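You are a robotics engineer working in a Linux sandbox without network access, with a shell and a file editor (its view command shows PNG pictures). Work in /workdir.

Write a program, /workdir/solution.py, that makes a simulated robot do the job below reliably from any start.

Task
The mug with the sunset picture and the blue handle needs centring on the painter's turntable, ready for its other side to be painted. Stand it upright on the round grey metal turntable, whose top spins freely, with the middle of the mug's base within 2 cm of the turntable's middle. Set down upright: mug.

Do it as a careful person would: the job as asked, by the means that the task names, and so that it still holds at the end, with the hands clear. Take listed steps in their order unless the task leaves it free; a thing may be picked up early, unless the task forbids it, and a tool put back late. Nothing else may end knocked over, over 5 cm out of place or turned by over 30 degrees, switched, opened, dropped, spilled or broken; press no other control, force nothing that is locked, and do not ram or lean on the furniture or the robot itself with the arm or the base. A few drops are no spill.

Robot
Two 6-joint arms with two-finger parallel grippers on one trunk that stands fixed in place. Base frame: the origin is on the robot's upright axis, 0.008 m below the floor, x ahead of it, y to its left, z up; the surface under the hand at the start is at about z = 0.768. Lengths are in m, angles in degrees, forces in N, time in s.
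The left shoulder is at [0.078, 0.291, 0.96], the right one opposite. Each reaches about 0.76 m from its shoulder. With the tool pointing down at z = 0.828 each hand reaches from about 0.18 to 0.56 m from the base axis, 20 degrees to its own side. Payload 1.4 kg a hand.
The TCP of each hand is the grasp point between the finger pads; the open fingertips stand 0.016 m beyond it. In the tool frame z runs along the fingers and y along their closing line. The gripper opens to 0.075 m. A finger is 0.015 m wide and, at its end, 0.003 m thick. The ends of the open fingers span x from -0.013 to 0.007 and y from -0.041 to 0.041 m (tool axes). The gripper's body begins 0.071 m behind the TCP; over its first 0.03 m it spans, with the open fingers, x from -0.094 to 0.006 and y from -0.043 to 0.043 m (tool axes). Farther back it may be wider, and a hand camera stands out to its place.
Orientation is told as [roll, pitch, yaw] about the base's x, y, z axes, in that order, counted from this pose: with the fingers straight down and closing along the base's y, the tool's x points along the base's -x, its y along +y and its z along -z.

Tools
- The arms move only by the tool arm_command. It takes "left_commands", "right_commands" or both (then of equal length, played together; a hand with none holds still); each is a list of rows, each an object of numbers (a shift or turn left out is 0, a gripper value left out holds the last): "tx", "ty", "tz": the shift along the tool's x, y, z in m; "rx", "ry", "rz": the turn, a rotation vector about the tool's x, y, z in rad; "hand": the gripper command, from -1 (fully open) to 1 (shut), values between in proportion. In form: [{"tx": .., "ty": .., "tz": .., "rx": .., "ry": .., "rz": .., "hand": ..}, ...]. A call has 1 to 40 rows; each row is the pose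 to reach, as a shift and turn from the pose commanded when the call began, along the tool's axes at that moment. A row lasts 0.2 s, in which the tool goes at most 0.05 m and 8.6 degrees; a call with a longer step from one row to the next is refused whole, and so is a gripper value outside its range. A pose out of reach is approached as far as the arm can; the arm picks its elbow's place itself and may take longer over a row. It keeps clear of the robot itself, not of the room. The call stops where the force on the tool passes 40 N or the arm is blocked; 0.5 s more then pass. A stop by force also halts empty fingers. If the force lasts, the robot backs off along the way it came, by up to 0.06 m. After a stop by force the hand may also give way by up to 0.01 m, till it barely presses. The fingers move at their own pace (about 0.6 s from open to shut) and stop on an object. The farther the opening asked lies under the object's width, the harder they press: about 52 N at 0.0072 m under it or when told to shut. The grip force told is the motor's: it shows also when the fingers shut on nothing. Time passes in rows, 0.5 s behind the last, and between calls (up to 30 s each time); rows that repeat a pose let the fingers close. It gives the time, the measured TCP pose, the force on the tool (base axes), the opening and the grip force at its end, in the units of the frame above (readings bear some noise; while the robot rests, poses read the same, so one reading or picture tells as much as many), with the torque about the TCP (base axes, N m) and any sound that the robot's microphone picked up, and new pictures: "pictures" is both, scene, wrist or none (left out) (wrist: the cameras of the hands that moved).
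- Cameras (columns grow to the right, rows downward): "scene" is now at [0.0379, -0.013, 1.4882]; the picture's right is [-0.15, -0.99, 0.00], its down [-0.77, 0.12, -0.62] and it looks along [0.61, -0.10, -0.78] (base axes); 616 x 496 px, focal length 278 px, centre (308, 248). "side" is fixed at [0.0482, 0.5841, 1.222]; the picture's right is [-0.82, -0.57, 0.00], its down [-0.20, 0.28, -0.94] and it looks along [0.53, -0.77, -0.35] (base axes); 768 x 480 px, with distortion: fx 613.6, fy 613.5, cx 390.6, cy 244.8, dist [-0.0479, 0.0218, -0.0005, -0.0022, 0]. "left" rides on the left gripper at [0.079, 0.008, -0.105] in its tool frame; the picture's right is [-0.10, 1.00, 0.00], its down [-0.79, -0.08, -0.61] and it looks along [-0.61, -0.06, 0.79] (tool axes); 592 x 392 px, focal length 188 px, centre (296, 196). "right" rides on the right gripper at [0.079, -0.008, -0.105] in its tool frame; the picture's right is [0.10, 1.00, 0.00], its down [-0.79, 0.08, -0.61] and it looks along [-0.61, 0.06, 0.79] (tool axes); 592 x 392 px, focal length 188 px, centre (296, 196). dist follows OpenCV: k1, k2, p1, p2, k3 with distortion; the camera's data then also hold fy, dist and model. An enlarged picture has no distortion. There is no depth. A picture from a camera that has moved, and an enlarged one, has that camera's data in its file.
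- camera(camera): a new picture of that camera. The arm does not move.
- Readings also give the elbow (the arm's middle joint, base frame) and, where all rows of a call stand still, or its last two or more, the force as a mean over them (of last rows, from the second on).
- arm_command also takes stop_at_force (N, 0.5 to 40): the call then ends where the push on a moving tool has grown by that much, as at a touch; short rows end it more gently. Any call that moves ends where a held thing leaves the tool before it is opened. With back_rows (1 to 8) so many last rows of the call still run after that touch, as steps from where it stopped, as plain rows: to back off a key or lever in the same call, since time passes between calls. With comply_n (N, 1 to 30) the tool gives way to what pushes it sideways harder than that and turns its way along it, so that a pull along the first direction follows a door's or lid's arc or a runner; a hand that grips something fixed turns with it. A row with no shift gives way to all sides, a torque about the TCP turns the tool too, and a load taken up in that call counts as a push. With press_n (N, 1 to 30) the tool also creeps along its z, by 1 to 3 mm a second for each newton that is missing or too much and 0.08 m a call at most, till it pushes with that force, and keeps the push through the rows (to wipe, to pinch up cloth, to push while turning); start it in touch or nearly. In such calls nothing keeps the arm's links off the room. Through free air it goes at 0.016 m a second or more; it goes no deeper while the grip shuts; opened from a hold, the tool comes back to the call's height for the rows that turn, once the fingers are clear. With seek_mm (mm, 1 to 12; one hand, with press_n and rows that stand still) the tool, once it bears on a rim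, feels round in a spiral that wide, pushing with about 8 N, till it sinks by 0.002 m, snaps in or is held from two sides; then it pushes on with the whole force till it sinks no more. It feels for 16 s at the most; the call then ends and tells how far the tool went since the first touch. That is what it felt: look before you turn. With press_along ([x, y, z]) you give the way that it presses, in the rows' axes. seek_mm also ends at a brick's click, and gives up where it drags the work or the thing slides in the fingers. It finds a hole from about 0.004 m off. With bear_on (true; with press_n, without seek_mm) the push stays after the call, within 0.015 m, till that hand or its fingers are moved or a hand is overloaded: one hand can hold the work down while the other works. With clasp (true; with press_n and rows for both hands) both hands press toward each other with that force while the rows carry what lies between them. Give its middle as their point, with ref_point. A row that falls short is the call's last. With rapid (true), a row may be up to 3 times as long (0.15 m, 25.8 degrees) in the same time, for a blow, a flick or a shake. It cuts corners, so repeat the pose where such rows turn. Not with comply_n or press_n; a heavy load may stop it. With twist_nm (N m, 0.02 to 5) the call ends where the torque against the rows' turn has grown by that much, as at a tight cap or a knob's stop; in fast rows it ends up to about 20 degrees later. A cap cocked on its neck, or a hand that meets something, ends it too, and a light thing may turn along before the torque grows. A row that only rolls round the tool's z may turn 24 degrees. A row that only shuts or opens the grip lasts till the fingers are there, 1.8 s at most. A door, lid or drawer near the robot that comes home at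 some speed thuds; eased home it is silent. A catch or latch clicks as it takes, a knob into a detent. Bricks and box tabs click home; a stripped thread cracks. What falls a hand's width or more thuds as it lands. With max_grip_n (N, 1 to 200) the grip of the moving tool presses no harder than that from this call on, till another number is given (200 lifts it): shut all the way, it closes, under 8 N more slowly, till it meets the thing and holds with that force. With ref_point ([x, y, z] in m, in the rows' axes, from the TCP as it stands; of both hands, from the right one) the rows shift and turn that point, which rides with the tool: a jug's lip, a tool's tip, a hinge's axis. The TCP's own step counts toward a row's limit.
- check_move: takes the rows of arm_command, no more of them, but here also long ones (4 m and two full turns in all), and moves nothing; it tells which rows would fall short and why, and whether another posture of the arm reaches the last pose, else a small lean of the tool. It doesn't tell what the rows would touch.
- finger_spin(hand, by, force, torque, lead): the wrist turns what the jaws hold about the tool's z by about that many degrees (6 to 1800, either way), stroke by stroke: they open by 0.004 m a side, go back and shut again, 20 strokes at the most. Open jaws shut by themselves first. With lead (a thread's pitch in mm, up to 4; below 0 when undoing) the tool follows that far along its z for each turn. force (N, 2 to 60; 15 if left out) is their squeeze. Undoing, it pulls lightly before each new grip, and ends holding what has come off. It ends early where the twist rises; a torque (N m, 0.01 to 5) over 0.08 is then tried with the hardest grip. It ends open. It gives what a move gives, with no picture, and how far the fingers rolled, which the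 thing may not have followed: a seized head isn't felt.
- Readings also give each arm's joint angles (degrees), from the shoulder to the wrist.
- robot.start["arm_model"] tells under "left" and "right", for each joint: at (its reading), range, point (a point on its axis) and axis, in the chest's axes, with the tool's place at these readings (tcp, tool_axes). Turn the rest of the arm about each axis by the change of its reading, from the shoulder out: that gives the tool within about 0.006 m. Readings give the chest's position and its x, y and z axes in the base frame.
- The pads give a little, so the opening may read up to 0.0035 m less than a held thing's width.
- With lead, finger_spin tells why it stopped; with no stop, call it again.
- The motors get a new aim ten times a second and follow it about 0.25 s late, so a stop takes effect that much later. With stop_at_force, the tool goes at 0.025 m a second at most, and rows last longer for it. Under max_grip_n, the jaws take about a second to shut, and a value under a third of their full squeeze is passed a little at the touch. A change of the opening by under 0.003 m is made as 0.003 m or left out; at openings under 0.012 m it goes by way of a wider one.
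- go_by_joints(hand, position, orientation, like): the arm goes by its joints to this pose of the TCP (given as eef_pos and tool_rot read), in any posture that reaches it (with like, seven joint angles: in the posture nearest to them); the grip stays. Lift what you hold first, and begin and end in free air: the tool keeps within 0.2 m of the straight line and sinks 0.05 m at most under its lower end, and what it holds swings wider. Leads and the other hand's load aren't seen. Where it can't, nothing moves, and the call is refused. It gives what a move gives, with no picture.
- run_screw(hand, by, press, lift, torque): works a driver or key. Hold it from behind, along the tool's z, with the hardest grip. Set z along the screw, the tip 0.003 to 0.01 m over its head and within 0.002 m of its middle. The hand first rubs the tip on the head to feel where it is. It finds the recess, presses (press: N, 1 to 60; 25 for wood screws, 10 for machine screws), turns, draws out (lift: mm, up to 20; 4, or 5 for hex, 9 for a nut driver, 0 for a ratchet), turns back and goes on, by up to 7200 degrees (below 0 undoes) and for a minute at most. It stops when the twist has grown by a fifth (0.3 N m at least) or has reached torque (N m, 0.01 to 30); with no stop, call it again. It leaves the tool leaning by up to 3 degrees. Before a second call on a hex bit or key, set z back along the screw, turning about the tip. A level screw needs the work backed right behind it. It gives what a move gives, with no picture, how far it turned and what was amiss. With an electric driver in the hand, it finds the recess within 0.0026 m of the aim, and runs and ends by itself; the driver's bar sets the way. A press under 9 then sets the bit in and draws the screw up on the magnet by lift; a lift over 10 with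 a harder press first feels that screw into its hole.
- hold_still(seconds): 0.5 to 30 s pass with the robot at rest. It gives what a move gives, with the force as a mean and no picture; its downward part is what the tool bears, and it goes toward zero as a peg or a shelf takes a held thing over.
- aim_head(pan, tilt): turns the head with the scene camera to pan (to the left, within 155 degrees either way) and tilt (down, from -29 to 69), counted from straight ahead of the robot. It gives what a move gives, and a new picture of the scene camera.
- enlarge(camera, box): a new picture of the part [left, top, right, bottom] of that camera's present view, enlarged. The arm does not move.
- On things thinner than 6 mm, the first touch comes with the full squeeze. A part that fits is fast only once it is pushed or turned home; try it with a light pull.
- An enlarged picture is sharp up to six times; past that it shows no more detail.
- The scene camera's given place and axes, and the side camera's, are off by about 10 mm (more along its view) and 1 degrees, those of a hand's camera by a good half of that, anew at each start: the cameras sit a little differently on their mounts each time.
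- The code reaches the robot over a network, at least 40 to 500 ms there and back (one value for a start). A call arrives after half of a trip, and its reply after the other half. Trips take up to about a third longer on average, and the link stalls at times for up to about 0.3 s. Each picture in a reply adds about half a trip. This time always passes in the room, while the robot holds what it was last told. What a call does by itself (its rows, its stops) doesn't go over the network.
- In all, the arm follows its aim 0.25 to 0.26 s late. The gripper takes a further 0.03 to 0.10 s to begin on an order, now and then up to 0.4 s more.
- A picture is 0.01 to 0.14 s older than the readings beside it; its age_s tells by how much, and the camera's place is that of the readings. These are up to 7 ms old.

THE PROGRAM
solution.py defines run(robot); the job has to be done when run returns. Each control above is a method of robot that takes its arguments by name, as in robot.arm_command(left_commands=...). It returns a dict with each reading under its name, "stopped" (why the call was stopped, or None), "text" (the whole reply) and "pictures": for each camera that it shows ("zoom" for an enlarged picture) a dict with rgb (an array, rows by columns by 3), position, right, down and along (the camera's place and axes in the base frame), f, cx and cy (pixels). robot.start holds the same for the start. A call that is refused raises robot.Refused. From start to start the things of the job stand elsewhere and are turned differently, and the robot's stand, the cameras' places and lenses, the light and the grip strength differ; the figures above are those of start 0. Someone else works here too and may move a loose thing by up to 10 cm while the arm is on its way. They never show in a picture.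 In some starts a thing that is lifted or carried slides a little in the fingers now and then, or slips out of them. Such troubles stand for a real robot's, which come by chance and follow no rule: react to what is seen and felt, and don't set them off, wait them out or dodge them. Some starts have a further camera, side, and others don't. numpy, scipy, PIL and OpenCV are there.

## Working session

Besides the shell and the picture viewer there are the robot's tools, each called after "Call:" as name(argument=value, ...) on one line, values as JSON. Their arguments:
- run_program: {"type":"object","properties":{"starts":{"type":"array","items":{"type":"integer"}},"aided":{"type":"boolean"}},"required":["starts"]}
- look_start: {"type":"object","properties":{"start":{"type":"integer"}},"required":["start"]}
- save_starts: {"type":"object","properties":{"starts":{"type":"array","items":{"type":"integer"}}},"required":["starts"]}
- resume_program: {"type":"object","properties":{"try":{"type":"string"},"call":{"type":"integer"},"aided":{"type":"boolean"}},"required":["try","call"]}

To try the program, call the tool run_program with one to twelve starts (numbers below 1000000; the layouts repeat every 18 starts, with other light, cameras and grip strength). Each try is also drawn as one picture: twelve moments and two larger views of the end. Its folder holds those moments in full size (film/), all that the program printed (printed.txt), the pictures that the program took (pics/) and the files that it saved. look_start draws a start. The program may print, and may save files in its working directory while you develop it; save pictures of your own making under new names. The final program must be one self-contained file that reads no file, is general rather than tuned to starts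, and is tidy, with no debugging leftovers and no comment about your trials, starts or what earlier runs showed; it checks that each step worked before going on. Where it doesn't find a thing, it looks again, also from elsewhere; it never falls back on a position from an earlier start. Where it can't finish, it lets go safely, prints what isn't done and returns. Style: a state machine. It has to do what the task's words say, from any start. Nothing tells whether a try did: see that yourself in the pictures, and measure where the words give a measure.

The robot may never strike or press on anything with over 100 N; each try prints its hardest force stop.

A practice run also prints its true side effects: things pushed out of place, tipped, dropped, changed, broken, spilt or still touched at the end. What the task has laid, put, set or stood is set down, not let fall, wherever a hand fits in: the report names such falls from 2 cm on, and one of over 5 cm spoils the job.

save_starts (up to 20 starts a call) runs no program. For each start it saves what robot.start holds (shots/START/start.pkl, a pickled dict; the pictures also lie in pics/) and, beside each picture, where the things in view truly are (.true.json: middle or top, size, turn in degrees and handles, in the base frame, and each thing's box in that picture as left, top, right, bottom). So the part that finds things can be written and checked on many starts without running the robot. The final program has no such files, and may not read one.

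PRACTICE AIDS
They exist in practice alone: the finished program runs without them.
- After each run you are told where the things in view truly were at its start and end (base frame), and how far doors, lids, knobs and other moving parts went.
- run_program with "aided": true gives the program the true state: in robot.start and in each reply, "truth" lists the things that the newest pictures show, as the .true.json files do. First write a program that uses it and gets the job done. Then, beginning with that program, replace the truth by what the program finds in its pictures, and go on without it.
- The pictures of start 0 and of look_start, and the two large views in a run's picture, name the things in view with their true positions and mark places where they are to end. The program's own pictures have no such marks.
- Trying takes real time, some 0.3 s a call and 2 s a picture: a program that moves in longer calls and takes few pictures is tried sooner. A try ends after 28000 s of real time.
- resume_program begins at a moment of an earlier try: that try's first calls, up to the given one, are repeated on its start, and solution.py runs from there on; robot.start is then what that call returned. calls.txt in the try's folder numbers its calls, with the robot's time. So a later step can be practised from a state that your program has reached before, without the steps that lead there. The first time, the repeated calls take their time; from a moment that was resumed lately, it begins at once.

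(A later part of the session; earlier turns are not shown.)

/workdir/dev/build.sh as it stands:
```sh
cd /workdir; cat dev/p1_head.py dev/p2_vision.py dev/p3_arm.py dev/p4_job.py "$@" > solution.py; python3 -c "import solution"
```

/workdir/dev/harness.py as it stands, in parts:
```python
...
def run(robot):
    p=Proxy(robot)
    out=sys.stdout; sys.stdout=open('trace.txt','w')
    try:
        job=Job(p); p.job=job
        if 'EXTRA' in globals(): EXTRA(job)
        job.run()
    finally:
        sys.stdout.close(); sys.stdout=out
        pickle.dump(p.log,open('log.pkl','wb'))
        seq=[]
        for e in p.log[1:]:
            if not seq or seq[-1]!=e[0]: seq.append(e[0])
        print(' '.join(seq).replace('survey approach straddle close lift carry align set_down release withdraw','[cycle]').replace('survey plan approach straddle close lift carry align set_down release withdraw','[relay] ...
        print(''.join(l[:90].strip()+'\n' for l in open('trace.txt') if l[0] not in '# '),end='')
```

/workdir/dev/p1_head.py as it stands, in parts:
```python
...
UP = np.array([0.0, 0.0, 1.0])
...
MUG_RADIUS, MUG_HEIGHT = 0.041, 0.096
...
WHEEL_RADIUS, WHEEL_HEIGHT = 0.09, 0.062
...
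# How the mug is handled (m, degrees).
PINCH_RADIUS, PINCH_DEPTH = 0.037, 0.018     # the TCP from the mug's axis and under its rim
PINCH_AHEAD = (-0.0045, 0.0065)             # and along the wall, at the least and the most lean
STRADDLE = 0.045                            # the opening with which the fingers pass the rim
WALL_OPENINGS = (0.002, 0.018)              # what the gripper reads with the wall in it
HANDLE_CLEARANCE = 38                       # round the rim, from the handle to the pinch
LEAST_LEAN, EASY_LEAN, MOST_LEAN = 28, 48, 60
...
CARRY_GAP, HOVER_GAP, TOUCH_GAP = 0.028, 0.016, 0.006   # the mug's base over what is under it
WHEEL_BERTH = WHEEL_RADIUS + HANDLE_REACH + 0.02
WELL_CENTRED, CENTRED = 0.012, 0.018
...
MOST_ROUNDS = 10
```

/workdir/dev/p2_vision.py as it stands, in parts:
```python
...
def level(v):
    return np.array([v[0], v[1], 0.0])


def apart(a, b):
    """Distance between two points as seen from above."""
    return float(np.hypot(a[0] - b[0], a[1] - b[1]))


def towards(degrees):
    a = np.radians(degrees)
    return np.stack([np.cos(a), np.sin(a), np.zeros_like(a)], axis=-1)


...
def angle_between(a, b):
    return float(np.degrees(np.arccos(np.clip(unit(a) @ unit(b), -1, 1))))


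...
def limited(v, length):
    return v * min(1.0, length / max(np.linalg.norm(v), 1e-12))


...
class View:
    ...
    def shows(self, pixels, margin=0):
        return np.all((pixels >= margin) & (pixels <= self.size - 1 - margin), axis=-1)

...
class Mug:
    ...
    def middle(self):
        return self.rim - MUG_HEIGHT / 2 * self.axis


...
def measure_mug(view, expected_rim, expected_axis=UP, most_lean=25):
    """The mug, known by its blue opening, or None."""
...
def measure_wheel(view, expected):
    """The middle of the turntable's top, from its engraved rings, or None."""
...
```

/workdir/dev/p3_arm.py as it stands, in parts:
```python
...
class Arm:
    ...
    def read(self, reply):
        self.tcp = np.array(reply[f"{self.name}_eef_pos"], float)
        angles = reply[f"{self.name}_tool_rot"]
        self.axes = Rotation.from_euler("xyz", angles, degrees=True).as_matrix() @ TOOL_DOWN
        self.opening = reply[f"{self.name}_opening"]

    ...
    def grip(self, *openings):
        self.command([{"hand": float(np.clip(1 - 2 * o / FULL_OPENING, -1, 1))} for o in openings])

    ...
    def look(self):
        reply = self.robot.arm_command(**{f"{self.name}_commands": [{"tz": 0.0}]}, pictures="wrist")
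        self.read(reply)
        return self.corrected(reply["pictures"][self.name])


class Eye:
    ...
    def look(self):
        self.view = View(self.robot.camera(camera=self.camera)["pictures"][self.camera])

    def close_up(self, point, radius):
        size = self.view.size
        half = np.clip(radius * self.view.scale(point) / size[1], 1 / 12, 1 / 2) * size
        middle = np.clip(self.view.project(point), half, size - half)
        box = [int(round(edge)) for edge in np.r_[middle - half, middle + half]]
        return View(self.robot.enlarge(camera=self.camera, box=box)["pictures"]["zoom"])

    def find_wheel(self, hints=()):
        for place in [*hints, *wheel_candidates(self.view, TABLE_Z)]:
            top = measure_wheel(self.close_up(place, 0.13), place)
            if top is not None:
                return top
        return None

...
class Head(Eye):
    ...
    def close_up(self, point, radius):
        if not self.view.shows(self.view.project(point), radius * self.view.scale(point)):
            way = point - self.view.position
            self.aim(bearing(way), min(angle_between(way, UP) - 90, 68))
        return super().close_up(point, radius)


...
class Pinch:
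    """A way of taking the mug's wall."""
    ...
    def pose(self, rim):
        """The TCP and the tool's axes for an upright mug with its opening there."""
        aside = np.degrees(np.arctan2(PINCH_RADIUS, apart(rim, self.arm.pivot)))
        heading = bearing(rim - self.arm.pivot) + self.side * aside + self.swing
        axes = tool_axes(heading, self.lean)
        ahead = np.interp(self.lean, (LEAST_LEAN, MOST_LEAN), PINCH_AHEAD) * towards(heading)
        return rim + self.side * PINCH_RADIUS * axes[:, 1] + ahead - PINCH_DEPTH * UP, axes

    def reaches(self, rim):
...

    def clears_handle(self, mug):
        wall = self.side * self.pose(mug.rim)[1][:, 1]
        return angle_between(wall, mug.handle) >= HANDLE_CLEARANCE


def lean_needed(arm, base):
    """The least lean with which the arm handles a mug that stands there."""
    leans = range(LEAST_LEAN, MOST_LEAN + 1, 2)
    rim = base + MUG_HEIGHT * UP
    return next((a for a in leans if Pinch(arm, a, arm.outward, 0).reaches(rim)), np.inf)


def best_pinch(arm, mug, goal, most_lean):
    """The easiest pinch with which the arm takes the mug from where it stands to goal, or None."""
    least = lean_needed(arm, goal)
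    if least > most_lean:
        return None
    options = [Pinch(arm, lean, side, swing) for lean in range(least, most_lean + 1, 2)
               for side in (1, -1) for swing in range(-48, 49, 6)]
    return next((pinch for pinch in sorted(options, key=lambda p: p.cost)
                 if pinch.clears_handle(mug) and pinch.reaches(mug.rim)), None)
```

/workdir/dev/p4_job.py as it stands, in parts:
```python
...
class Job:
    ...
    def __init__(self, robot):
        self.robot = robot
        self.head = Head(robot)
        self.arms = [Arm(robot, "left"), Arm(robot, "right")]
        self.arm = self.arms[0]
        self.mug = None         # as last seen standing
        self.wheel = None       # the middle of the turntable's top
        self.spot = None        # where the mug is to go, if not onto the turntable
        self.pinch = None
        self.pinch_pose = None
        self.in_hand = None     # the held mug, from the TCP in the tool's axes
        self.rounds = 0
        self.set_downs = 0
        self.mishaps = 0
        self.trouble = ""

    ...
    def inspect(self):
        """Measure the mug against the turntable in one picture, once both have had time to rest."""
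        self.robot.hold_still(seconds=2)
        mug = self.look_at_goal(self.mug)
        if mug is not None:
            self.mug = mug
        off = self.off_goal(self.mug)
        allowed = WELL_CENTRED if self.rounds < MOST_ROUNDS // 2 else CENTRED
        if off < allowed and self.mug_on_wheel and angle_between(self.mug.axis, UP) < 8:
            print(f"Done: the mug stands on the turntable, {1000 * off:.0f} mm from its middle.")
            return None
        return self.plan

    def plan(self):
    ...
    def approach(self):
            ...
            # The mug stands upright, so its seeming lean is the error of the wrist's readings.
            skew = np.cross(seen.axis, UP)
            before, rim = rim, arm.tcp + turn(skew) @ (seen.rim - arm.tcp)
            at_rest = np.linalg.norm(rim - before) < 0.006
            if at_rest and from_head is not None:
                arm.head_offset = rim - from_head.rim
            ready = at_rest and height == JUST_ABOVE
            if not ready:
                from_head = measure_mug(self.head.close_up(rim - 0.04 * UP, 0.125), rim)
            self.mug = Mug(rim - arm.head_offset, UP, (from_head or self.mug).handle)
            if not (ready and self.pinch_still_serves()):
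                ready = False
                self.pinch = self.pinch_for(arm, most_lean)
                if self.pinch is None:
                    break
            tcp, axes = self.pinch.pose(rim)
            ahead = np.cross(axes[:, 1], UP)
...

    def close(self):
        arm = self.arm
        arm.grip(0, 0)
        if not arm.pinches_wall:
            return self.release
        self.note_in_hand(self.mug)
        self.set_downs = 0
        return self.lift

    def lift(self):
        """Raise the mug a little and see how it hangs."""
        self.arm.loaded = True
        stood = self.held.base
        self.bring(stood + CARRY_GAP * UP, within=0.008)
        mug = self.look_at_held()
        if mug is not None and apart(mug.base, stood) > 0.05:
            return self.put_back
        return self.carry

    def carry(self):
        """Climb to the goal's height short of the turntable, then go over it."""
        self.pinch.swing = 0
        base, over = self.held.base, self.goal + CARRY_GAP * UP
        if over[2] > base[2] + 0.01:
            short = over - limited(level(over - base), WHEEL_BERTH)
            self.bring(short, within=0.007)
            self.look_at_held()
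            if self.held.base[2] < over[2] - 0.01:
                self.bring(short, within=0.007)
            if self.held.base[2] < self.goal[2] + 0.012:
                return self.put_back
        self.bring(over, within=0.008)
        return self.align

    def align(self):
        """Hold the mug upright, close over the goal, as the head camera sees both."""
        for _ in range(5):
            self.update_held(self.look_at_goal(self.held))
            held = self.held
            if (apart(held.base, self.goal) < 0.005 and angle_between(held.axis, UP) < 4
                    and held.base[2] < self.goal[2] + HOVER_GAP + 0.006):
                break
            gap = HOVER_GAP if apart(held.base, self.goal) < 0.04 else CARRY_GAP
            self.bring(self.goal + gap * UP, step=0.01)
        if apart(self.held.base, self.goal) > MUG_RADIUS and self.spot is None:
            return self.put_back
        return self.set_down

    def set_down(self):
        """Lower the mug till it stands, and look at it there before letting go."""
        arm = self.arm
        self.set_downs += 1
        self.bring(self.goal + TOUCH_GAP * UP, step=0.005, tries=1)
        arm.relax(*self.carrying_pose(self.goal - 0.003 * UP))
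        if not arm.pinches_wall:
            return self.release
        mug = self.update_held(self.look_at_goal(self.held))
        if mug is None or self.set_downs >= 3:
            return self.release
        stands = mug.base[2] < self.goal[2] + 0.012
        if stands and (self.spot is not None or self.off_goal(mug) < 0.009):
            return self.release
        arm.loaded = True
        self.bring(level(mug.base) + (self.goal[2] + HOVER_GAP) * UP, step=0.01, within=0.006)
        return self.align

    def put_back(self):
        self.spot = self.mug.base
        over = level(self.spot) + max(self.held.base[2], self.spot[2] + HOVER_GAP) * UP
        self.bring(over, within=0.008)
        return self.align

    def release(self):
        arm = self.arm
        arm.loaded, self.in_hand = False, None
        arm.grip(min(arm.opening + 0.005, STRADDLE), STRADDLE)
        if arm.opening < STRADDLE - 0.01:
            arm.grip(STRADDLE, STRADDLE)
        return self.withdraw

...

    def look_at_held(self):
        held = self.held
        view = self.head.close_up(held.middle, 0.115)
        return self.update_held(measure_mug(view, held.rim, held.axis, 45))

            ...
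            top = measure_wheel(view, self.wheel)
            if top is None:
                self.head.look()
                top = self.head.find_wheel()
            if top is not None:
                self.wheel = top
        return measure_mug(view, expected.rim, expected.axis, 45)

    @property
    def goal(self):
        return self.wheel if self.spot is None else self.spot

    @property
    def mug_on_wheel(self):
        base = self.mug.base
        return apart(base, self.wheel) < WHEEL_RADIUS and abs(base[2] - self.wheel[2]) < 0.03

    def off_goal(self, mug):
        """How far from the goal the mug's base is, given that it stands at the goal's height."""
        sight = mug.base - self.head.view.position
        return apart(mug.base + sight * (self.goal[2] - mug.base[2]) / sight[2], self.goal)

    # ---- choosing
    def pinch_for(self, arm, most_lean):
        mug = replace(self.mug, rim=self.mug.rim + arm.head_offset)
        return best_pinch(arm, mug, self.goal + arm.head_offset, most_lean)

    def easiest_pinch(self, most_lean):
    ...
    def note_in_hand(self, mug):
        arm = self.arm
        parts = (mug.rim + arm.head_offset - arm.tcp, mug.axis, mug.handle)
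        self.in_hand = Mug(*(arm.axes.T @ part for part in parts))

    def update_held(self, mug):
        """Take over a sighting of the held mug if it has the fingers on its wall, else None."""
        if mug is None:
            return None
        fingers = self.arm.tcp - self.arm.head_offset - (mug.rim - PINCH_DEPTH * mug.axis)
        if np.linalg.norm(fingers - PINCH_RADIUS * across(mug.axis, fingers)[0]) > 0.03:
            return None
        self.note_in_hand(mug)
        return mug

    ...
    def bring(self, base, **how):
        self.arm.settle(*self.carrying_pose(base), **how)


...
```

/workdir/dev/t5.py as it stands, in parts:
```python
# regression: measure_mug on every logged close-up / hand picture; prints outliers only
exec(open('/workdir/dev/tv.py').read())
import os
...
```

View /workdir/runs/010_start18/film.png

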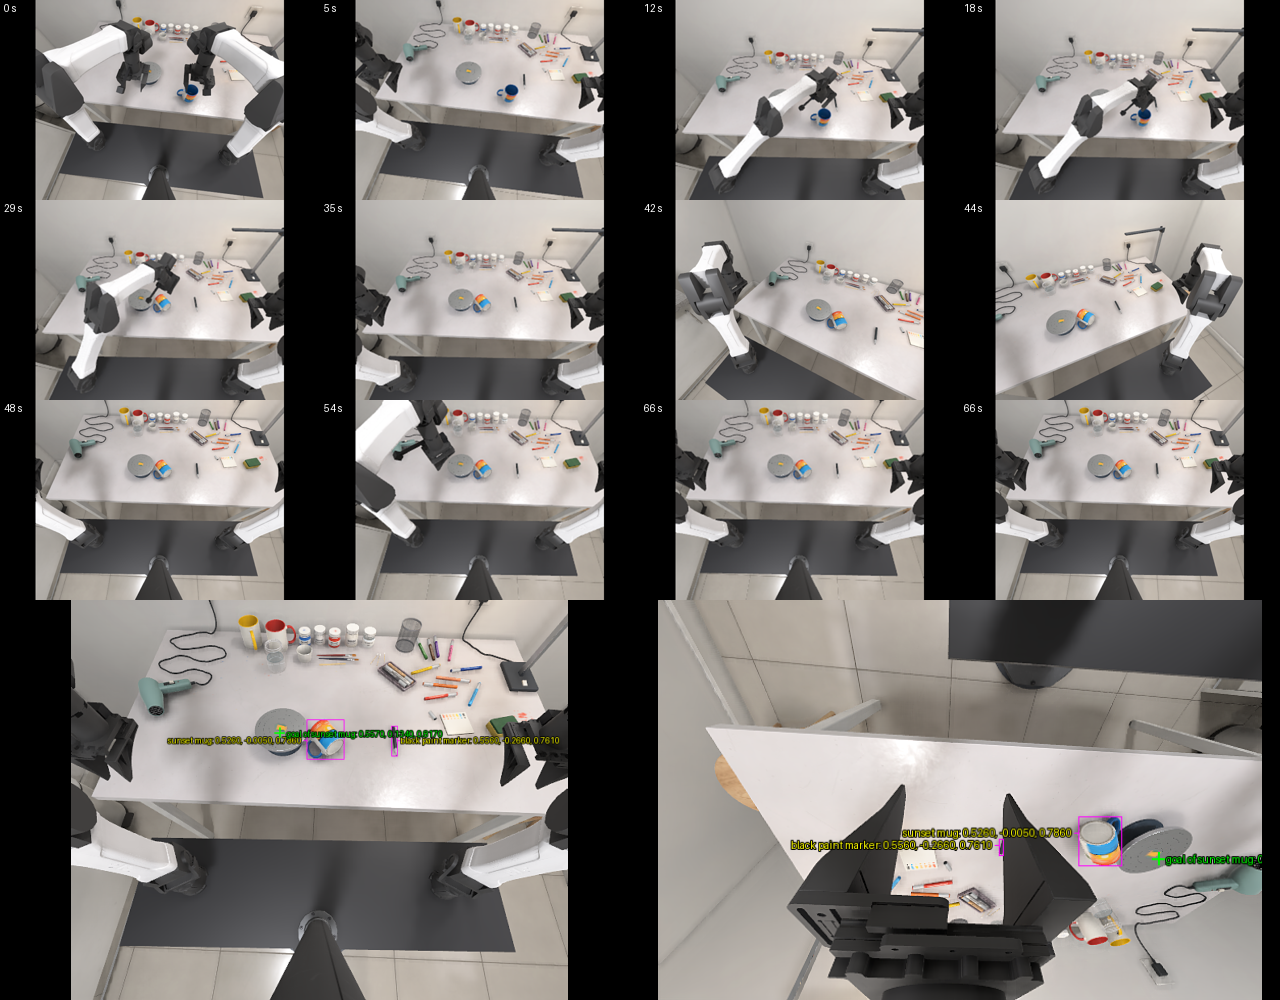

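```bash
cd /workdir && cat > dev/slides.py <<'EOF'
import pickle,numpy as np,glob,sys,os
for run in sum((sorted(glob.glob('/workdir/runs/'+a)) for a in sys.argv[1:]),[]):
    if not os.path.exists(run+'/log.pkl'): continue
    L=pickle.load(open(run+'/log.pkl','rb')); out=''; ref=None
    for i,(t,n,k,r) in enumerate(L):
        if n!='arm_command': continue
        h='left' if 'left_commands' in k else 'right'
        m=[x for x in r.get('truth',[]) if x['name']=='sunset mug']
        if not m: continue
        m=m[0]; a=np.radians(m['yaw']); c=np.array(m['centre'])+[0.021*np.cos(a),0.021*np.sin(a),0]
        d=np.linalg.norm(np.array(r[h+'_eef_pos'])-c+[0,0,0.1])
        if t=='close': ref=d; out+='\n   %s lean%d F%.0f o%.1f:'%(h[0],-r[h+'_tool_rot'][1],r[h+'_grip_force'],1000*r[h+'_opening']); last=0; lo=r[h+'_opening']
        elif t in('lift','carry','align','climb','put_back'):
            if abs(d-ref-last)>0.003 or abs(lo-r[h+'_opening'])>0.00025:
                out+=' %s%+d(o%.1f F%.0f t%d)'%(t,1000*(d-ref),1000*r[h+'_opening'],r[h+'_grip_force'],m['tilt']); last=d-ref; lo=r[h+'_opening']
    print(run[14:],out.replace('\n   ',' ',1))
EOF
python3 dev/slides.py '00[89]*' '010*'
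```

```text
008_start0  l lean31 F52 o6.5: carry-3(o6.5 F52 t2)
008_start1  l lean36 F60 o6.7: carry+3(o6.7 F60 t2)
008_start2  l lean44 F60 o9.2: carry+3(o8.4 F60 t5) carry+0(o8.2 F60 t1)
008_start3  l lean36 F57 o6.4:
008_start4  l lean42 F58 o8.3:
008_start5  l lean46 F60 o8.5:
008_start6  l lean29 F53 o6.7:
008_start7  l lean27 F51 o6.5: carry-4(o6.5 F51 t1)
008_start8  l lean48 F54 o9.7: lift+3(o8.6 F53 t2) carry-2(o8.6 F53 t0)
009_start10  r lean27 F50 o6.5: carry+5(o6.5 F50 t0)
   l lean32 F50 o6.5: carry+116(o0.0 F39 t0)
   l lean27 F50 o6.5: carry+3(o6.2 F50 t4) carry+4(o5.9 F50 t2)
009_start11  l lean28 F58 o5.9:
009_start12  r lean28 F52 o6.5: carry+5(o6.5 F52 t1) align+18(o6.0 F52 t21) align+9(o6.0 F52 t2) align+17(o6.0 F52 t22) align+8(o6.0 F52 t1) align+18(o6.0 F52 t22) align+7(o6.0 F52 t1) align+19(o6.0 F52 t22) align+10(o6.0 F52 t3) align+18(o6.0 F52 t21) align+14(o5.7 F52 t3)
   l lean36 F52 o6.8: carry+98(o0.0 F40 t0)
   l lean36 F52 o7.3: align+0(o7.0 F52 t1)
009_start13  l lean46 F51 o8.5: lift+2(o8.2 F51 t1) carry+0(o8.2 F51 t1)
009_start14  r lean28 F56 o6.1: carry+3(o6.1 F55 t1) align+12(o6.1 F56 t20) align+4(o6.1 F56 t5)
   l lean30 F56 o6.3:
009_start15  l lean46 F60 o7.5: carry+3(o6.6 F60 t6)
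009_start16  l lean41 F56 o8.5:
009_start17  r lean51 F52 o9.7: carry+4(o9.7 F52 t1) align+8(o9.5 F52 t1)
009_start9  l lean43 F57 o7.3: carry-3(o7.3 F57 t1)
010_start18  l lean32 F52 o6.4: lift+25(o4.6 F52 t1) carry+148(o0.0 F34 t90)
010_start19  l lean36 F60 o6.5: carry+105(o0.0 F46 t0)
   l lean35 F61 o6.8: carry+4(o6.5 F60 t2)
010_start20  l lean42 F60 o7.8: lift+3(o7.6 F60 t1) carry+131(o0.0 F43 t0)
   l lean46 F60 o9.8:
010_start21  l lean35 F57 o6.8:
010_start22  l lean50 F58 o10.7: lift+7(o10.6 F0 t1) lift+13(o7.2 F58 t1) carry+11(o6.2 F58 t4)
010_start23  l lean48 F60 o9.1: carry+3(o8.3 F60 t2) carry+0(o8.2 F60 t2)
010_start24  l lean30 F52 o6.2:
010_start25  l lean52 F51 o12.6: lift+6(o8.7 F51 t9) lift+7(o8.4 F51 t10) carry+0(o8.4 F51 t0) carry-4(o8.1 F51 t1)
010_start26  l lean50 F53 o9.8: lift+3(o8.6 F53 t4) carry+0(o8.5 F53 t1) align-3(o8.4 F53 t2)
010_start27  l lean42 F57 o7.2:
010_start28  l lean52 F50 o12.1: lift+4(o9.5 F50 t5) carry+0(o9.5 F50 t1)
010_start29  l lean27 F58 o6.3:
```

```bash
cd /workdir && python3 - <<'EOF'
def sub(path, pairs):
    s=open(path).read()
    for a,b in pairs:
        assert s.count(a)>=1,(path,a)
        s=s.replace(a,b)
    open(path,'w').write(s)
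open('dev/ed.py','w').write('''def sub(path, *pairs):
    path='/workdir/dev/'+path; s=open(path).read()
    for a,b in pairs:
        if isinstance(a,tuple):
            i=s.index(a[0]); j=s.index(a[1],i+1) if a[1] else len(s); s=s[:i]+b+s[j:]
        else:
            assert s.count(a)>=1,(path,a)
            s=s.replace(a,b)
    open(path,'w').write(s)
''')
EOF
python3 - <<'EOF'
import sys; sys.path.insert(0,'/workdir/dev')
from ed import sub
sub('p1_head.py',
('''PINCH_RADIUS, PINCH_DEPTH = 0.037, 0.018     # the TCP from the mug's axis and under its rim
PINCH_AHEAD = (-0.0045, 0.0065)             # and along the wall, at the least and the most lean
''','''PINCH_RADIUS = 0.037                        # the TCP from the mug's axis,
PINCH_DEPTHS = (0.025, 0.015)               # under its rim, at the least and at the most lean,
PINCH_AHEAD = (-0.0025, 0.005)              # and along its wall, likewise
'''),
('''HANDLE_CLEARANCE = 38 ''','''TIP_OPENING = 0.005                         # under this, only the fingers' ends hold the wall
HANDLE_CLEARANCE = 38 '''))
sub('p3_arm.py',
('''        ahead = np.interp(self.lean, (LEAST_LEAN, MOST_LEAN), PINCH_AHEAD) * towards(heading)
        return rim + self.side * PINCH_RADIUS * axes[:, 1] + ahead - PINCH_DEPTH * UP, axes
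''','''        ahead, depth = (np.interp(self.lean, (LEAST_LEAN, MOST_LEAN), span)
                        for span in (PINCH_AHEAD, PINCH_DEPTHS))
        wall = rim + self.side * PINCH_RADIUS * axes[:, 1]
        return wall + ahead * towards(heading) - depth * UP, axes
'''),
(('    def clears_handle','\n\ndef lean_needed'),'''    def has_room(self, mug, wheel):
        """Whether the outer finger misses the handle and the turntable."""
        out = self.side * self.pose(mug.rim)[1][:, 1]
        finger = mug.rim + (PINCH_RADIUS + STRADDLE / 2) * out
        return (angle_between(out, mug.handle) >= HANDLE_CLEARANCE
                and (mug.middle[2] > wheel[2] + 0.02 or apart(finger, wheel) > WHEEL_RADIUS + 0.015))
'''),
('def best_pinch(arm, mug, goal, most_lean):','def best_pinch(arm, mug, wheel, goal, most_lean):'),
('pinch.clears_handle(mug)','pinch.has_room(mug, wheel)'),
('''    def close_up(self, point, radius):
        if not self.view.shows(''','''    def watch(self, point, radius):
        """An enlargement about this point, for which the head turns if it has to."""
        if not self.view.shows('''),
('return super().close_up(point, radius)','return self.close_up(point, radius)'))
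sub('p4_job.py',
('self.head.close_up','self.head.watch'),
('''        return best_pinch(arm, mug, self.goal + arm.head_offset, most_lean)
''','''        wheel, goal = self.wheel + arm.head_offset, self.goal + arm.head_offset
        return best_pinch(arm, mug, wheel, goal, most_lean)
'''),
(('    def close(self):','    def align(self):'),'''    def close(self):
        """Shut the fingers, and see by their opening that the wall is well between them."""
        arm = self.arm
        arm.grip(0, 0)
        if not arm.pinches_wall or arm.opening < TIP_OPENING:
            return self.release
        self.note_in_hand(self.mug)
        self.first_depth = self.pinch_depth
        self.set_downs = 0
        return self.lift

    def lift(self):
        """Raise the mug a little and see how it hangs."""
        self.arm.loaded = True
        self.bring(self.held.base + CARRY_GAP * UP, step=0.01, within=0.008)
        return self.put_back if self.has_slid(0.009) else self.carry

    def carry(self):
        """Take the mug, low over the table, to its spot or to the turntable's side."""
        base = self.mug.base
        way = level(self.goal - base)
        if self.spot is None:
            self.look_at_wheel(self.head.watch(self.wheel, 0.13))
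            way = level(self.wheel - base)
            way -= limited(way, WHEEL_BERTH)
        if np.linalg.norm(way) > 0.015:
            self.pinch.swing = 0
            self.bring(base + way + CARRY_GAP * UP, within=0.015, tries=1)
            if self.spot is None and self.has_slid(0.013):
                return self.put_back
        return self.climb if self.spot is None else self.align

    def climb(self):
        """Raise the mug till its base is seen to clear the turntable, then go over the middle."""
        for _ in range(3):
            self.bring(level(self.held.base) + (self.wheel[2] + CARRY_GAP) * UP, step=0.012,
                       within=0.008)
            if self.has_slid(0.018):
                break
            if self.held.base[2] > self.wheel[2] + HOVER_GAP:
                self.pinch.swing = 0
                self.bring(self.wheel + CARRY_GAP * UP, within=0.008)
                return self.align
        return self.put_back

'''),
(('    def look_at_held','    @property\n    def goal'),'''    def has_slid(self, allowed):
        """Look at the held mug: has it sunk by more than this in the fingers?"""
        held = self.held
        self.update_held(measure_mug(self.head.watch(held.middle, 0.115), held.rim, held.axis, 45))
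        return self.first_depth - self.pinch_depth > allowed or self.arm.opening < TIP_OPENING

    def look_at_wheel(self, view):
        top = measure_wheel(view, self.wheel)
        if top is None:
            self.head.look()
            top = self.head.find_wheel()
        if top is not None:
            self.wheel = top

    def look_at_goal(self, expected):
        """Measure the mug near its goal, and the turntable anew in the same picture."""
        view = self.head.watch(self.goal + 0.05 * UP, 0.13)
        if self.spot is None:
            self.look_at_wheel(view)
        return measure_mug(view, expected.rim, expected.axis, 45)

'''),
('(mug.rim - PINCH_DEPTH * mug.axis)','(mug.rim - min(PINCH_DEPTHS) * mug.axis)'),
('> 0.03:\n            return None\n        self.note','> 0.035:\n            return None\n        self.note'),
('''    @property
    def held(self):
''','''    @property
    def pinch_depth(self):
        return self.in_hand.rim @ self.in_hand.axis

    @property
    def held(self):
'''),
('''        self.rounds = 0
''','''        self.first_depth = 0.0  # how far under the rim the TCP was when the fingers shut
        self.rounds = 0
'''))
sub('harness.py',("lift carry align set_down release withdraw','[cycle]')","lift carry climb align set_down release withdraw','[cycle]')"),
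("sum('measure_' in l","sum('measure_mug' in l"),
("        if 'EXTRA'","""        hs=job.has_slid
        def has_slid(a):
            r=hs(a); print('    slid %.0f'%(1000*(job.first_depth-job.pinch_depth)),r); return r
        job.has_slid=has_slid
        if 'EXTRA'"""))
EOF
sh dev/build.sh dev/harness.py
```

```text
(no output)
```

Call:
run_program(starts=[18,22,30,31,32,33,34,35,36,37], aided=true)

```text
start 18: the program ran to its end; ended at 52 s after 43 calls; force stops 0; side effects: none; picture: runs/011_start18/film.png
truly, at the start (base frame, m): sunset mug middle [0.416, -0.13, 0.803], turned -91.0 degrees; middle of the banding wheel top [0.557, 0.134, 0.817], turned -91.0 degrees; wheel head middle [0.557, 0.134, 0.81], turned to -0.0 degrees (shut 0.0, open 360.0); banding wheel middle [0.557, 0.134, 0.775], turned -91.0 degrees; black paint marker middle [0.556, -0.266, 0.761], turned -91.0 degrees
truly, at the end (base frame, m): sunset mug middle [0.545, 0.151, 0.865], turned -57.0 degrees; middle of the banding wheel top [0.557, 0.134, 0.817], turned -94.0 degrees; black paint marker middle [0.556, -0.266, 0.761], turned -91.0 degrees
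truly, parts that move: wheel head turns from 0 (shut) to 360 (open) degrees: -0 at the start, -2.7 to -0 on the way, -2.7 at the end; nib of the black marker slides from 0 (shut) to 3 (open) mm: -0 at the start, -0 to -0 on the way, -0 at the end
[cycle] survey inspect | None: 0
Done: the mug stands on the turntable, 0 mm from its middle.

start 22: the program ran to its end; ended at 66 s after 51 calls; force stops 0; side effects: none; picture: runs/011_start22/film.png
truly, at the start (base frame, m): sunset mug middle [0.495, -0.129, 0.801], turned -94.0 degrees; middle of the banding wheel top [0.574, 0.098, 0.815], turned -94.0 degrees; wheel head middle [0.574, 0.098, 0.808], turned to -0.0 degrees (shut 0.0, open 360.0); black paint marker middle [0.557, -0.302, 0.759], turned -94.0 degrees; banding wheel middle [0.574, 0.098, 0.773], turned -94.0 degrees
truly, at the end (base frame, m): sunset mug middle [0.561, 0.117, 0.863], turned -64.0 degrees; middle of the banding wheel top [0.574, 0.098, 0.815], turned -89.0 degrees; black paint marker middle [0.557, -0.302, 0.759], turned -94.0 degrees
truly, parts that move: wheel head turns from 0 (shut) to 360 (open) degrees: -0 at the start, -0 to 4.8 on the way, 4.8 at the end; nib of the black marker slides from 0 (shut) to 3 (open) mm: -0 at the start, -0 to -0 on the way, -0 at the end
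[cycle] survey inspect | None: 0
Done: the mug stands on the turntable, 3 mm from its middle.

start 30: the program ran to its end; ended at 107 s after 87 calls; force stops 0; side effects: none; picture: runs/011_start30/film.png
truly, at the start (base frame, m): sunset mug middle [0.492, -0.194, 0.815], turned -88.0 degrees; middle of the banding wheel top [0.598, 0.095, 0.829], turned -88.0 degrees; wheel head middle [0.598, 0.095, 0.823], turned to -0.0 degrees (shut 0.0, open 360.0); banding wheel middle [0.598, 0.095, 0.787], turned -88.0 degrees
truly, at the end (base frame, m): sunset mug middle [0.58, 0.109, 0.877], turned -40.0 degrees; middle of the banding wheel top [0.598, 0.095, 0.829], turned -82.0 degrees
truly, parts that move: wheel head turns from 0 (shut) to 360 (open) degrees: -0 at the start, -0 to 5.4 on the way, 5.4 at the end; nib of the black marker slides from 0 (shut) to 3 (open) mm: -0 at the start, -0 to -0 on the way, -0 at the end
[relay] [cycle] survey inspect | None: 0
Done: the mug stands on the turntable, 2 mm from its middle.

start 31: the program ran to its end; ended at 83 s after 71 calls; force stops 0; side effects: none; picture: runs/011_start31/film.png
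truly, at the start (base frame, m): sunset mug middle [0.502, -0.138, 0.806], turned -92.0 degrees; middle of the banding wheel top [0.619, 0.075, 0.82], turned -92.0 degrees; wheel head middle [0.619, 0.075, 0.814], turned to -0.0 degrees (shut 0.0, open 360.0); banding wheel middle [0.619, 0.075, 0.778], turned -92.0 degrees
truly, at the end (base frame, m): sunset mug middle [0.607, 0.092, 0.868], turned -57.0 degrees; middle of the banding wheel top [0.619, 0.075, 0.82], turned -83.0 degrees
truly, parts that move: wheel head turns from 0 (shut) to 360 (open) degrees: -0 at the start, -0 to 9.3 on the way, 9.3 at the end; nib of the black marker slides from 0 (shut) to 3 (open) mm: -0 at the start, -0 to -0 on the way, -0 at the end
survey approach straddle close lift put_back release withdraw [cycle] survey inspect | None: 0
put_back was interrupted: stopped in row 1 (left hand): the held thing left the tool; the
Done: the mug stands on the turntable, 1 mm from its middle.

start 32: the program ran to its end; ended at 103 s after 82 calls; force stops 0; side effects: none; picture: runs/011_start32/film.png
truly, at the start (base frame, m): sunset mug middle [0.521, -0.2, 0.813], turned -89.0 degrees; middle of the banding wheel top [0.57, 0.1, 0.827], turned -89.0 degrees; wheel head middle [0.57, 0.1, 0.82], turned to -0.0 degrees (shut 0.0, open 360.0); banding wheel middle [0.57, 0.1, 0.785], turned -89.0 degrees
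truly, at the end (base frame, m): sunset mug middle [0.555, 0.111, 0.875], turned -42.0 degrees; middle of the banding wheel top [0.57, 0.1, 0.827], turned -101.0 degrees; black paint marker middle [0.583, -0.3, 0.771], turned -89.0 degrees
truly, parts that move: wheel head turns from 0 (shut) to 360 (open) degrees: -0 at the start, -11.7 to -0 on the way, -11.5 at the end; nib of the black marker slides from 0 (shut) to 3 (open) mm: -0 at the start, -0 to -0 on the way, -0 at the end
[relay] [cycle] survey inspect | None: 0
Done: the mug stands on the turntable, 4 mm from its middle.

start 33: the program ran to its end; ended at 105 s after 88 calls; force stops 0; side effects: none; picture: runs/011_start33/film.png
truly, at the start (base frame, m): sunset mug middle [0.478, -0.196, 0.8], turned -97.0 degrees; middle of the banding wheel top [0.615, 0.07, 0.814], turned -97.0 degrees; black paint marker middle [0.576, -0.328, 0.759], turned -97.0 degrees; wheel head middle [0.615, 0.07, 0.808], turned to -0.0 degrees (shut 0.0, open 360.0); banding wheel middle [0.615, 0.07, 0.772], turned -97.0 degrees
truly, at the end (base frame, m): sunset mug middle [0.596, 0.085, 0.862], turned -39.0 degrees; middle of the banding wheel top [0.615, 0.07, 0.814], turned -94.0 degrees; black paint marker middle [0.576, -0.328, 0.759], turned -97.0 degrees
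truly, parts that move: wheel head turns from 0 (shut) to 360 (open) degrees: -0 at the start, -0 to 2.6 on the way, 2.6 at the end; nib of the black marker slides from 0 (shut) to 3 (open) mm: -0 at the start, -0 to -0 on the way, -0 at the end
survey approach [relay] [cycle] survey inspect | None: 1
Done: the mug stands on the turntable, 2 mm from its middle.

start 34: the program ran to its end; ended at 53 s after 50 calls; force stops 0; side effects: none; picture: runs/011_start34/film.png
truly, at the start (base frame, m): sunset mug middle [0.49, -0.132, 0.811], turned -89.0 degrees; middle of the banding wheel top [0.571, 0.116, 0.825], turned -89.0 degrees; wheel head middle [0.571, 0.116, 0.819], turned to -0.0 degrees (shut 0.0, open 360.0); banding wheel middle [0.571, 0.116, 0.783], turned -89.0 degrees; black paint marker middle [0.587, -0.284, 0.769], turned -89.0 degrees
truly, at the end (base frame, m): sunset mug middle [0.559, 0.135, 0.873], turned -63.0 degrees; middle of the banding wheel top [0.571, 0.116, 0.825], turned -94.0 degrees
truly, parts that move: wheel head turns from 0 (shut) to 360 (open) degrees: -0 at the start, -5.4 to -0 on the way, -5.4 at the end; nib of the black marker slides from 0 (shut) to 3 (open) mm: -0 at the start, -0 to -0 on the way, -0 at the end
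[cycle] survey inspect | None: 0
Done: the mug stands on the turntable, 2 mm from its middle.

start 35: the program ran to its end; ended at 56 s after 49 calls; force stops 0; side effects: none; picture: runs/011_start35/film.png
truly, at the start (base frame, m): sunset mug middle [0.529, -0.132, 0.806], turned -89.0 degrees; middle of the banding wheel top [0.561, 0.09, 0.82], turned -89.0 degrees; wheel head middle [0.561, 0.09, 0.813], turned to -0.0 degrees (shut 0.0, open 360.0); banding wheel middle [0.561, 0.09, 0.778], turned -89.0 degrees; black paint marker middle [0.578, -0.309, 0.764], turned -89.0 degrees
truly, at the end (base frame, m): sunset mug middle [0.55, 0.113, 0.868], turned -69.0 degrees; middle of the banding wheel top [0.561, 0.09, 0.82], turned -89.0 degrees; black paint marker middle [0.578, -0.309, 0.764], turned -89.0 degrees
truly, parts that move: wheel head turns from 0 (shut) to 360 (open) degrees: -0 at the start, -0.2 to 2 on the way, -0.2 at the end; nib of the black marker slides from 0 (shut) to 3 (open) mm: -0 at the start, -0 to -0 on the way, -0 at the end
[cycle] survey inspect | None: 0
Done: the mug stands on the turntable, 4 mm from its middle.

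start 36: the program ran to its end; ended at 161 s after 118 calls; force stops 0; side effects: none; picture: runs/011_start36/film.png
truly, at the start (base frame, m): sunset mug middle [0.416, -0.13, 0.817], turned -91.0 degrees; middle of the banding wheel top [0.557, 0.134, 0.831], turned -91.0 degrees; wheel head middle [0.557, 0.134, 0.825], turned to -0.0 degrees (shut 0.0, open 360.0); banding wheel middle [0.557, 0.134, 0.789], turned -91.0 degrees; black paint marker middle [0.556, -0.266, 0.775], turned -91.0 degrees
truly, at the end (base frame, m): sunset mug middle [0.537, 0.15, 0.879], turned -39.0 degrees; middle of the banding wheel top [0.557, 0.134, 0.831], turned -92.0 degrees; black paint marker middle [0.556, -0.266, 0.775], turned -91.0 degrees
truly, parts that move: wheel head turns from 0 (shut) to 360 (open) degrees: -0 at the start, -0.9 to -0 on the way, -0.9 at the end; nib of the black marker slides from 0 (shut) to 3 (open) mm: -0 at the start, -0 to -0 on the way, -0 at the end
survey approach straddle close lift put_back align set_down release withdraw survey approach straddle close lift carry release withdraw [cycle] survey inspect | None: 1
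carry was interrupted: stopped in row 7 (left hand): the held thing left the tool; the com
Done: the mug stands on the turntable, 4 mm from its middle.

start 37: the program ran to its end; ended at 58 s after 45 calls; force stops 0; side effects: none; picture: runs/011_start37/film.png
truly, at the start (base frame, m): sunset mug middle [0.398, -0.07, 0.813], turned -88.0 degrees; middle of the banding wheel top [0.593, 0.087, 0.827], turned -88.0 degrees; wheel head middle [0.593, 0.087, 0.82], turned to -0.0 degrees (shut 0.0, open 360.0); banding wheel middle [0.593, 0.087, 0.785], turned -88.0 degrees
truly, at the end (base frame, m): sunset mug middle [0.584, 0.107, 0.875], turned -66.0 degrees; middle of the banding wheel top [0.593, 0.087, 0.827], turned -91.0 degrees
truly, parts that move: wheel head turns from 0 (shut) to 360 (open) degrees: -0 at the start, -2.7 to -0 on the way, -2.7 at the end
[cycle] survey inspect | None: 0
Done: the mug stands on the turntable, 1 mm from its middle.
```

```bash
cd /workdir && python3 dev/slides.py '011*'; for d in runs/011*; do echo $d $(grep slid $d/trace.txt | awk '{print $2}') wheelNone $(grep -c "wheel None" $d/trace.txt); done
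```

```text
011_start18  l lean31 F52 o7.0: climb+1(o6.6 F52 t3) climb+4(o6.0 F52 t6) align+1(o6.0 F52 t1)
011_start22  l lean39 F58 o8.5: lift+1(o8.2 F58 t1)
011_start30  r lean28 F52 o6.9: carry+6(o6.9 F51 t0)
   l lean40 F52 o8.3: climb+3(o6.6 F51 t8)
011_start31  l lean46 F51 o9.2: lift+12(o10.2 F1 t3) lift+19(o5.9 F51 t1) put_back+45(o6.9 F0 t0) put_back+46(o0.0 F28 t0)
   l lean45 F51 o8.9: lift+2(o8.6 F51 t1) climb-1(o8.6 F51 t1)
011_start32  r lean28 F56 o6.7: carry+5(o6.7 F56 t1)
   l lean32 F56 o7.2:
011_start33  r lean28 F60 o6.8: lift+1(o6.5 F60 t3) carry+4(o6.5 F60 t1)
   l lean39 F60 o8.4: climb+3(o8.4 F60 t2)
011_start34  l lean41 F56 o8.6:
011_start35  l lean48 F52 o9.6:
011_start36  l lean32 F52 o6.8: lift+37(o3.4 F52 t2) align+38(o3.1 F52 t2)
   l lean49 F52 o9.2: lift+3(o8.8 F52 t0) carry+51(o0.0 F32 t0)
   l lean46 F52 o8.5: align-3(o8.5 F52 t2)
011_start37  l lean37 F60 o7.5: climb+3(o7.5 F60 t1)
runs/011_start18 2 -3 -2 wheelNone 0
runs/011_start22 2 2 1 wheelNone 4
runs/011_start30 1 2 1 3 wheelNone 4
runs/011_start31 18 4 3 3 wheelNone 0
runs/011_start32 2 1 0 1 wheelNone 4
runs/011_start33 3 2 1 2 wheelNone 0
runs/011_start34 2 1 -0 wheelNone 4
runs/011_start35 3 2 2 wheelNone 4
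runs/011_start36 37 2 -1 -1 -1 wheelNone 4
runs/011_start37 3 2 1 wheelNone 0
```

```bash
cd /workdir && sed -n 1,16p runs/011_start33/trace.txt | cut -c1-130; echo; sed -n 5,75p runs/011_start36/trace.txt | cut -c1-130
```

```text
#1 survey/move l t3 [249 441 1030] [1 0 0] o75.0 | mug [475 -217 752] y-97 t0 w-97 
#2 survey/move r t6 [249 -441 1026] [0 0 0] o75.0 | mug [475 -217 752] y-97 t0 w-97 
    measure_mug base [479 -214 742] lean [ 0.2 -0.1] h84
    measure_wheel [620 74 804]
    best_pinch ('left', 48, -1, -6)
    best_pinch None
#6 approach/move l t13 [444 -227 914] [  0 -49 -60] o75.0 | mug [533 -257 752] y-98 t0 w-97 
#7 approach/look l t13 [444 -227 915] [  0 -49 -60] o75.0 | mug [533 -257 752] y-98 t0 w-97 
    measure_mug base [533 -272 763] lean [0.1 1.6] h74
    measure_mug None
    best_pinch None
#9 survey/move l t16 [433 -211 978] [  0 -48 -59] o75.0 | mug [533 -257 752] y-98 t0 w-97 
#10 survey/move l t21 [252 439 1030] [0 0 0] o75.0 | mug [533 -257 752] y-98 t0 w-97 
    measure_mug base [536 -254 743] lean [ 0.3 -0. ] h83
    measure_wheel [620 74 804]
    best_pinch None

    best_pinch None
#5 approach/move l t10 [436 -117 942] [  0 -30 -48] o75.1 | mug [416 -151 769] y-91 t0 w-91 
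#6 approach/look l t11 [436 -117 943] [  0 -30 -48] o75.1 | mug [416 -151 769] y-91 t0 w-91 
    measure_mug base [410 -180 791] lean [0.9 6.2] h89
    measure_mug base [415 -151 781] lean [-0.4 -0.7] h91
    best_pinch ('left', 32, 1, 0)
#8 approach/move l t13 [440 -138 914] [ -5 -32 -46] o75.1 | mug [416 -151 769] y-91 t0 w-91 
#9 approach/look l t14 [439 -137 909] [ -5 -32 -46] o75.1 | mug [416 -151 769] y-91 t0 w-91 
    measure_mug base [411 -175 791] lean [1.1 5.9] h89
#10 straddle/grip l t16 [439 -137 910] [ -5 -32 -46] o44.9 | mug [416 -151 769] y-91 t0 w-91 
#11 straddle/move l t17 [440 -136 900] [ -5 -31 -46] o44.9 | mug [416 -151 769] y-91 t0 w-91 
#12 straddle/move l t18 [440 -137 898] [ -5 -31 -46] o44.9 | mug [416 -151 769] y-91 t0 w-91 
    measure_mug base [416 -151 781] lean [-0.4 -0.7] h91
#14 straddle/move l t21 [438 -136 856] [ -5 -31 -46] o44.9 | mug [416 -151 769] y-91 t0 w-91 
    measure_mug base [416 -152 780] lean [-0.5 -0.7] h91
#16 straddle/move l t22 [438 -136 856] [ -5 -31 -46] o44.9 | mug [416 -151 769] y-91 t0 w-91 
#17 straddle/move l t23 [440 -136 860] [ -5 -32 -46] o44.9 | mug [416 -151 769] y-91 t0 w-91 
#18 close/grip l t25 [442 -137 860] [ -5 -32 -46] o6.8 | mug [415 -154 770] y-90 t4 w-91 
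#19 lift/move l t27 [451 -138 900] [ -5 -34 -46] o3.4 | mug [430 -155 771] y-93 t2 w-91 
#20 lift/move l t28 [448 -139 900] [ -5 -34 -46] o3.4 | mug [427 -154 771] y-93 t2 w-91 
#21 lift/move l t30 [447 -140 898] [ -5 -34 -46] o3.4 | mug [425 -156 769] y-94 t0 w-91 
#22 lift/move l t31 [444 -139 897] [ -6 -33 -46] o3.4 | mug [422 -155 769] y-94 t0 w-91 
    measure_mug base [422 -155 781] lean [-0.4 -0.7] h86
    slid 37 True
#24 put_back/move l t32 [436 -135 899] [ -6 -32 -46] o3.4 | mug [413 -151 769] y-94 t0 w-91 
#25 put_back/move l t34 [432 -132 900] [ -7 -32 -46] o3.4 | mug [410 -147 771] y-94 t2 w-91 
#26 put_back/move l t35 [432 -132 908] [ -7 -32 -46] o3.4 | mug [411 -147 777] y-94 t4 w-91 
#27 put_back/move l t36 [436 -136 913] [ -6 -33 -46] o3.4 | mug [415 -151 781] y-94 t4 w-91 
    measure_mug base [418 -150 794] lean [-4.5 -2.5] h86
#29 align/move l t38 [440 -135 927] [-12 -34 -43] o3.1 | mug [415 -157 798] y-94 t2 w-91 
#30 align/move l t40 [441 -133 916] [-12 -32 -43] o3.1 | mug [415 -154 787] y-94 t1 w-91 
    measure_mug base [414 -155 798] lean [-0.6  0.2] h87
#32 set_down/move l t42 [443 -132 909] [-12 -32 -42] o3.1 | mug [416 -152 780] y-93 t1 w-91 
#33 set_down/move l t43 [442 -132 907] [-12 -32 -42] o3.1 | mug [415 -152 778] y-93 t1 w-91 
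#34 set_down/move l t45 [441 -130 896] [-12 -31 -42] o3.1 | mug [414 -150 769] y-94 t0 w-91 
    measure_mug base [414 -150 781] lean [-0.1 -0.3] h87
#36 release/grip l t47 [442 -131 897] [-12 -32 -42] o45.6 | mug [414 -150 769] y-93 t0 w-91 
#37 withdraw/move l t49 [443 -129 956] [-12 -32 -43] o45.6 | mug [414 -150 769] y-93 t0 w-91 
#38 survey/move l t50 [433 -116 980] [-12 -32 -43] o45.6 | mug [414 -150 769] y-93 t0 w-91 
#39 survey/move l t55 [250 438 1028] [0 0 0] o45.6 | mug [414 -150 769] y-93 t0 w-91 
    measure_mug base [414 -150 781] lean [-0.4 -0.6] h86
    measure_wheel [555 135 847]
    best_pinch ('left', 32, 1, 0)
    best_pinch None
#43 approach/grip l t59 [250 439 1028] [0 0 0] o75.1 | mug [414 -150 769] y-93 t0 w-91 
#44 approach/move l t64 [435 -128 950] [  0 -32 -49] o75.1 | mug [414 -150 769] y-93 t0 w-91 
#45 approach/look l t65 [435 -128 951] [  0 -32 -48] o75.1 | mug [414 -150 769] y-93 t0 w-91 
    measure_mug base [409 -179 791] lean [1.  6.1] h85
    measure_mug base [413 -150 782] lean [-0.3 -0.7] h86
    best_pinch ('left', 32, 1, 0)
#47 approach/move l t67 [438 -137 916] [ -5 -32 -46] o75.1 | mug [484 -165 769] y-91 t0 w-91 
#48 approach/look l t68 [438 -136 914] [ -5 -32 -46] o75.1 | mug [508 -171 769] y-90 t0 w-91 
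    measure_mug base [500 -183 794] lean [1.7 3.7] h93
    measure_mug None
    best_pinch ('left', 50, 1, 0)
#50 approach/move l t71 [524 -146 966] [ -6 -50 -40] o75.1 | mug [508 -171 769] y-90 t0 w-91 
#51 approach/look l t72 [524 -146 965] [ -6 -50 -40] o75.1 | mug [508 -171 769] y-90 t0 w-91 
    measure_mug base [510 -194 795] lean [-0.5  5.8] h88
    measure_mug base [509 -171 781] lean [-0.4 -0.5] h94
    best_pinch ('left', 50, 1, 0)
#53 approach/move l t74 [535 -152 934] [ -6 -50 -39] o75.1 | mug [508 -171 769] y-90 t0 w-91 
#54 approach/look l t75 [535 -152 934] [ -6 -50 -39] o75.1 | mug [508 -171 769] y-90 t0 w-91 
    measure_mug base [509 -191 794] lean [-0.3  5.5] h85
#55 straddle/grip l t77 [535 -152 930] [ -6 -50 -39] o44.9 | mug [508 -171 769] y-90 t0 w-91 
#56 straddle/move l t78 [534 -152 919] [ -6 -50 -39] o44.9 | mug [508 -171 769] y-90 t0 w-91 
#57 straddle/move l t78 [535 -153 917] [ -6 -50 -39] o44.9 | mug [508 -171 769] y-90 t0 w-91 
    measure_mug base [510 -170 781] lean [-0.4 -0.9] h93
#59 straddle/move l t81 [536 -153 874] [ -6 -50 -39] o44.9 | mug [508 -171 769] y-90 t0 w-91 
    measure_mug base [507 -169 784] lean [-0.3 -1.2] h93
#61 straddle/move l t83 [536 -153 874] [ -6 -50 -39] o44.9 | mug [508 -171 769] y-90 t0 w-91 
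#62 straddle/move l t84 [536 -152 868] [ -6 -50 -39] o44.9 | mug [508 -171 769] y-90 t0 w-91 
```

```bash
cd /workdir && python3 - <<'EOF'
import sys; sys.path.insert(0,'/workdir/dev')
from ed import sub
sub('p4_job.py',
('''            self.look_at_wheel(self.head.watch(self.wheel, 0.13))
            way = level(self.wheel - base)
''','''            self.update_wheel(measure_wheel(self.head.watch(self.wheel, 0.16), self.wheel))
            way = level(self.wheel - base)
'''),
(('    def look_at_wheel','    @property\n    def goal'),'''    def update_wheel(self, top):
        if top is not None:
            self.wheel = top
        return top is not None

    def look_at_goal(self, expected):
        """Measure the mug near its goal, and the turntable anew in the same picture."""
        view = self.head.watch(self.goal + 0.05 * UP, 0.13)
        if self.spot is None and not self.update_wheel(measure_wheel(view, self.wheel)):
            self.head.look()
            self.update_wheel(self.head.find_wheel())
        return measure_mug(view, expected.rim, expected.axis, 45)

'''),
(('    def align(self):','    def set_down'),'''    def align(self):
        """Hold the mug upright, close over the middle, as the head camera sees both."""
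        for _ in range(5):
            self.update_held(self.look_at_goal(self.held))
            held = self.held
            if (apart(held.base, self.wheel) < 0.005 and angle_between(held.axis, UP) < 4
                    and held.base[2] < self.wheel[2] + HOVER_GAP + 0.006):
                break
            gap = HOVER_GAP if apart(held.base, self.wheel) < 0.04 else CARRY_GAP
            self.bring(self.wheel + gap * UP, step=0.01)
        return self.set_down if apart(self.held.base, self.wheel) < MUG_RADIUS else self.put_back

'''),
('return self.climb if self.spot is None else self.align','return self.climb if self.spot is None else self.set_down'),
('''            if self.spot is None and self.has_slid(0.013):
''','''            if self.has_slid(0.013) and self.spot is None:
'''),
(('    def put_back','    def release'),'''    def put_back(self):
        """Take the mug back over the place where it stood."""
        self.spot, base = self.mug.base, self.held.base
        if apart(base, self.spot) > 0.02:
            if apart(base, self.wheel) > WHEEL_BERTH - 0.015:
                base = level(base) + (self.spot[2] + CARRY_GAP) * UP
                self.bring(base, step=0.012, tries=0)
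            self.bring(level(self.spot) + base[2] * UP, within=0.015, tries=1)
        return self.set_down

'''),
('''        if not arm.pinches_wall:
            return self.release
        mug = self.update_held''','''        self.was_set_down = True
        if not arm.pinches_wall:
            return self.release
        mug = self.update_held'''),
('''        self.bring(level(mug.base) + (self.goal[2] + HOVER_GAP) * UP, step=0.01, within=0.006)
        return self.align
''','''        self.bring(level(mug.base) + (self.goal[2] + HOVER_GAP) * UP, step=0.01, within=0.006)
        return self.align if self.spot is None else self.set_down
'''),
('''        self.arm.loaded = True
        self.bring(self.held.base + CARRY_GAP''','''        self.arm.loaded, self.was_set_down = True, False
        self.bring(self.held.base + CARRY_GAP'''),
('''        self.rounds = 0
''','''        self.was_set_down = True    # rather than having slipped to where it stands
        self.rounds = 0
'''),
('''        allowed = WELL_CENTRED if self.rounds < MOST_ROUNDS // 2 else CENTRED
        if off < allowed and self.mug_on_wheel and angle_between(self.mug.axis, UP) < 8:
''','''        content = (off < WELL_CENTRED and self.was_set_down
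                   or off < CENTRED and self.rounds >= MOST_ROUNDS // 2)
        if content and self.mug_on_wheel and angle_between(self.mug.axis, UP) < 8:
'''))
sub('harness.py',("lift carry align set_down release withdraw','[relay]')","lift carry set_down release withdraw','[relay]')"))
EOF
cat > dev/extra_a.py <<'EOF'
def EXTRA(job):
    Pinch.cost=property(lambda s: s.lean+0.4*abs(s.swing)+100*(s.side==s.arm.outward))
EOF
sh dev/build.sh dev/harness.py dev/extra_a.py
```

```text
(no output)
```

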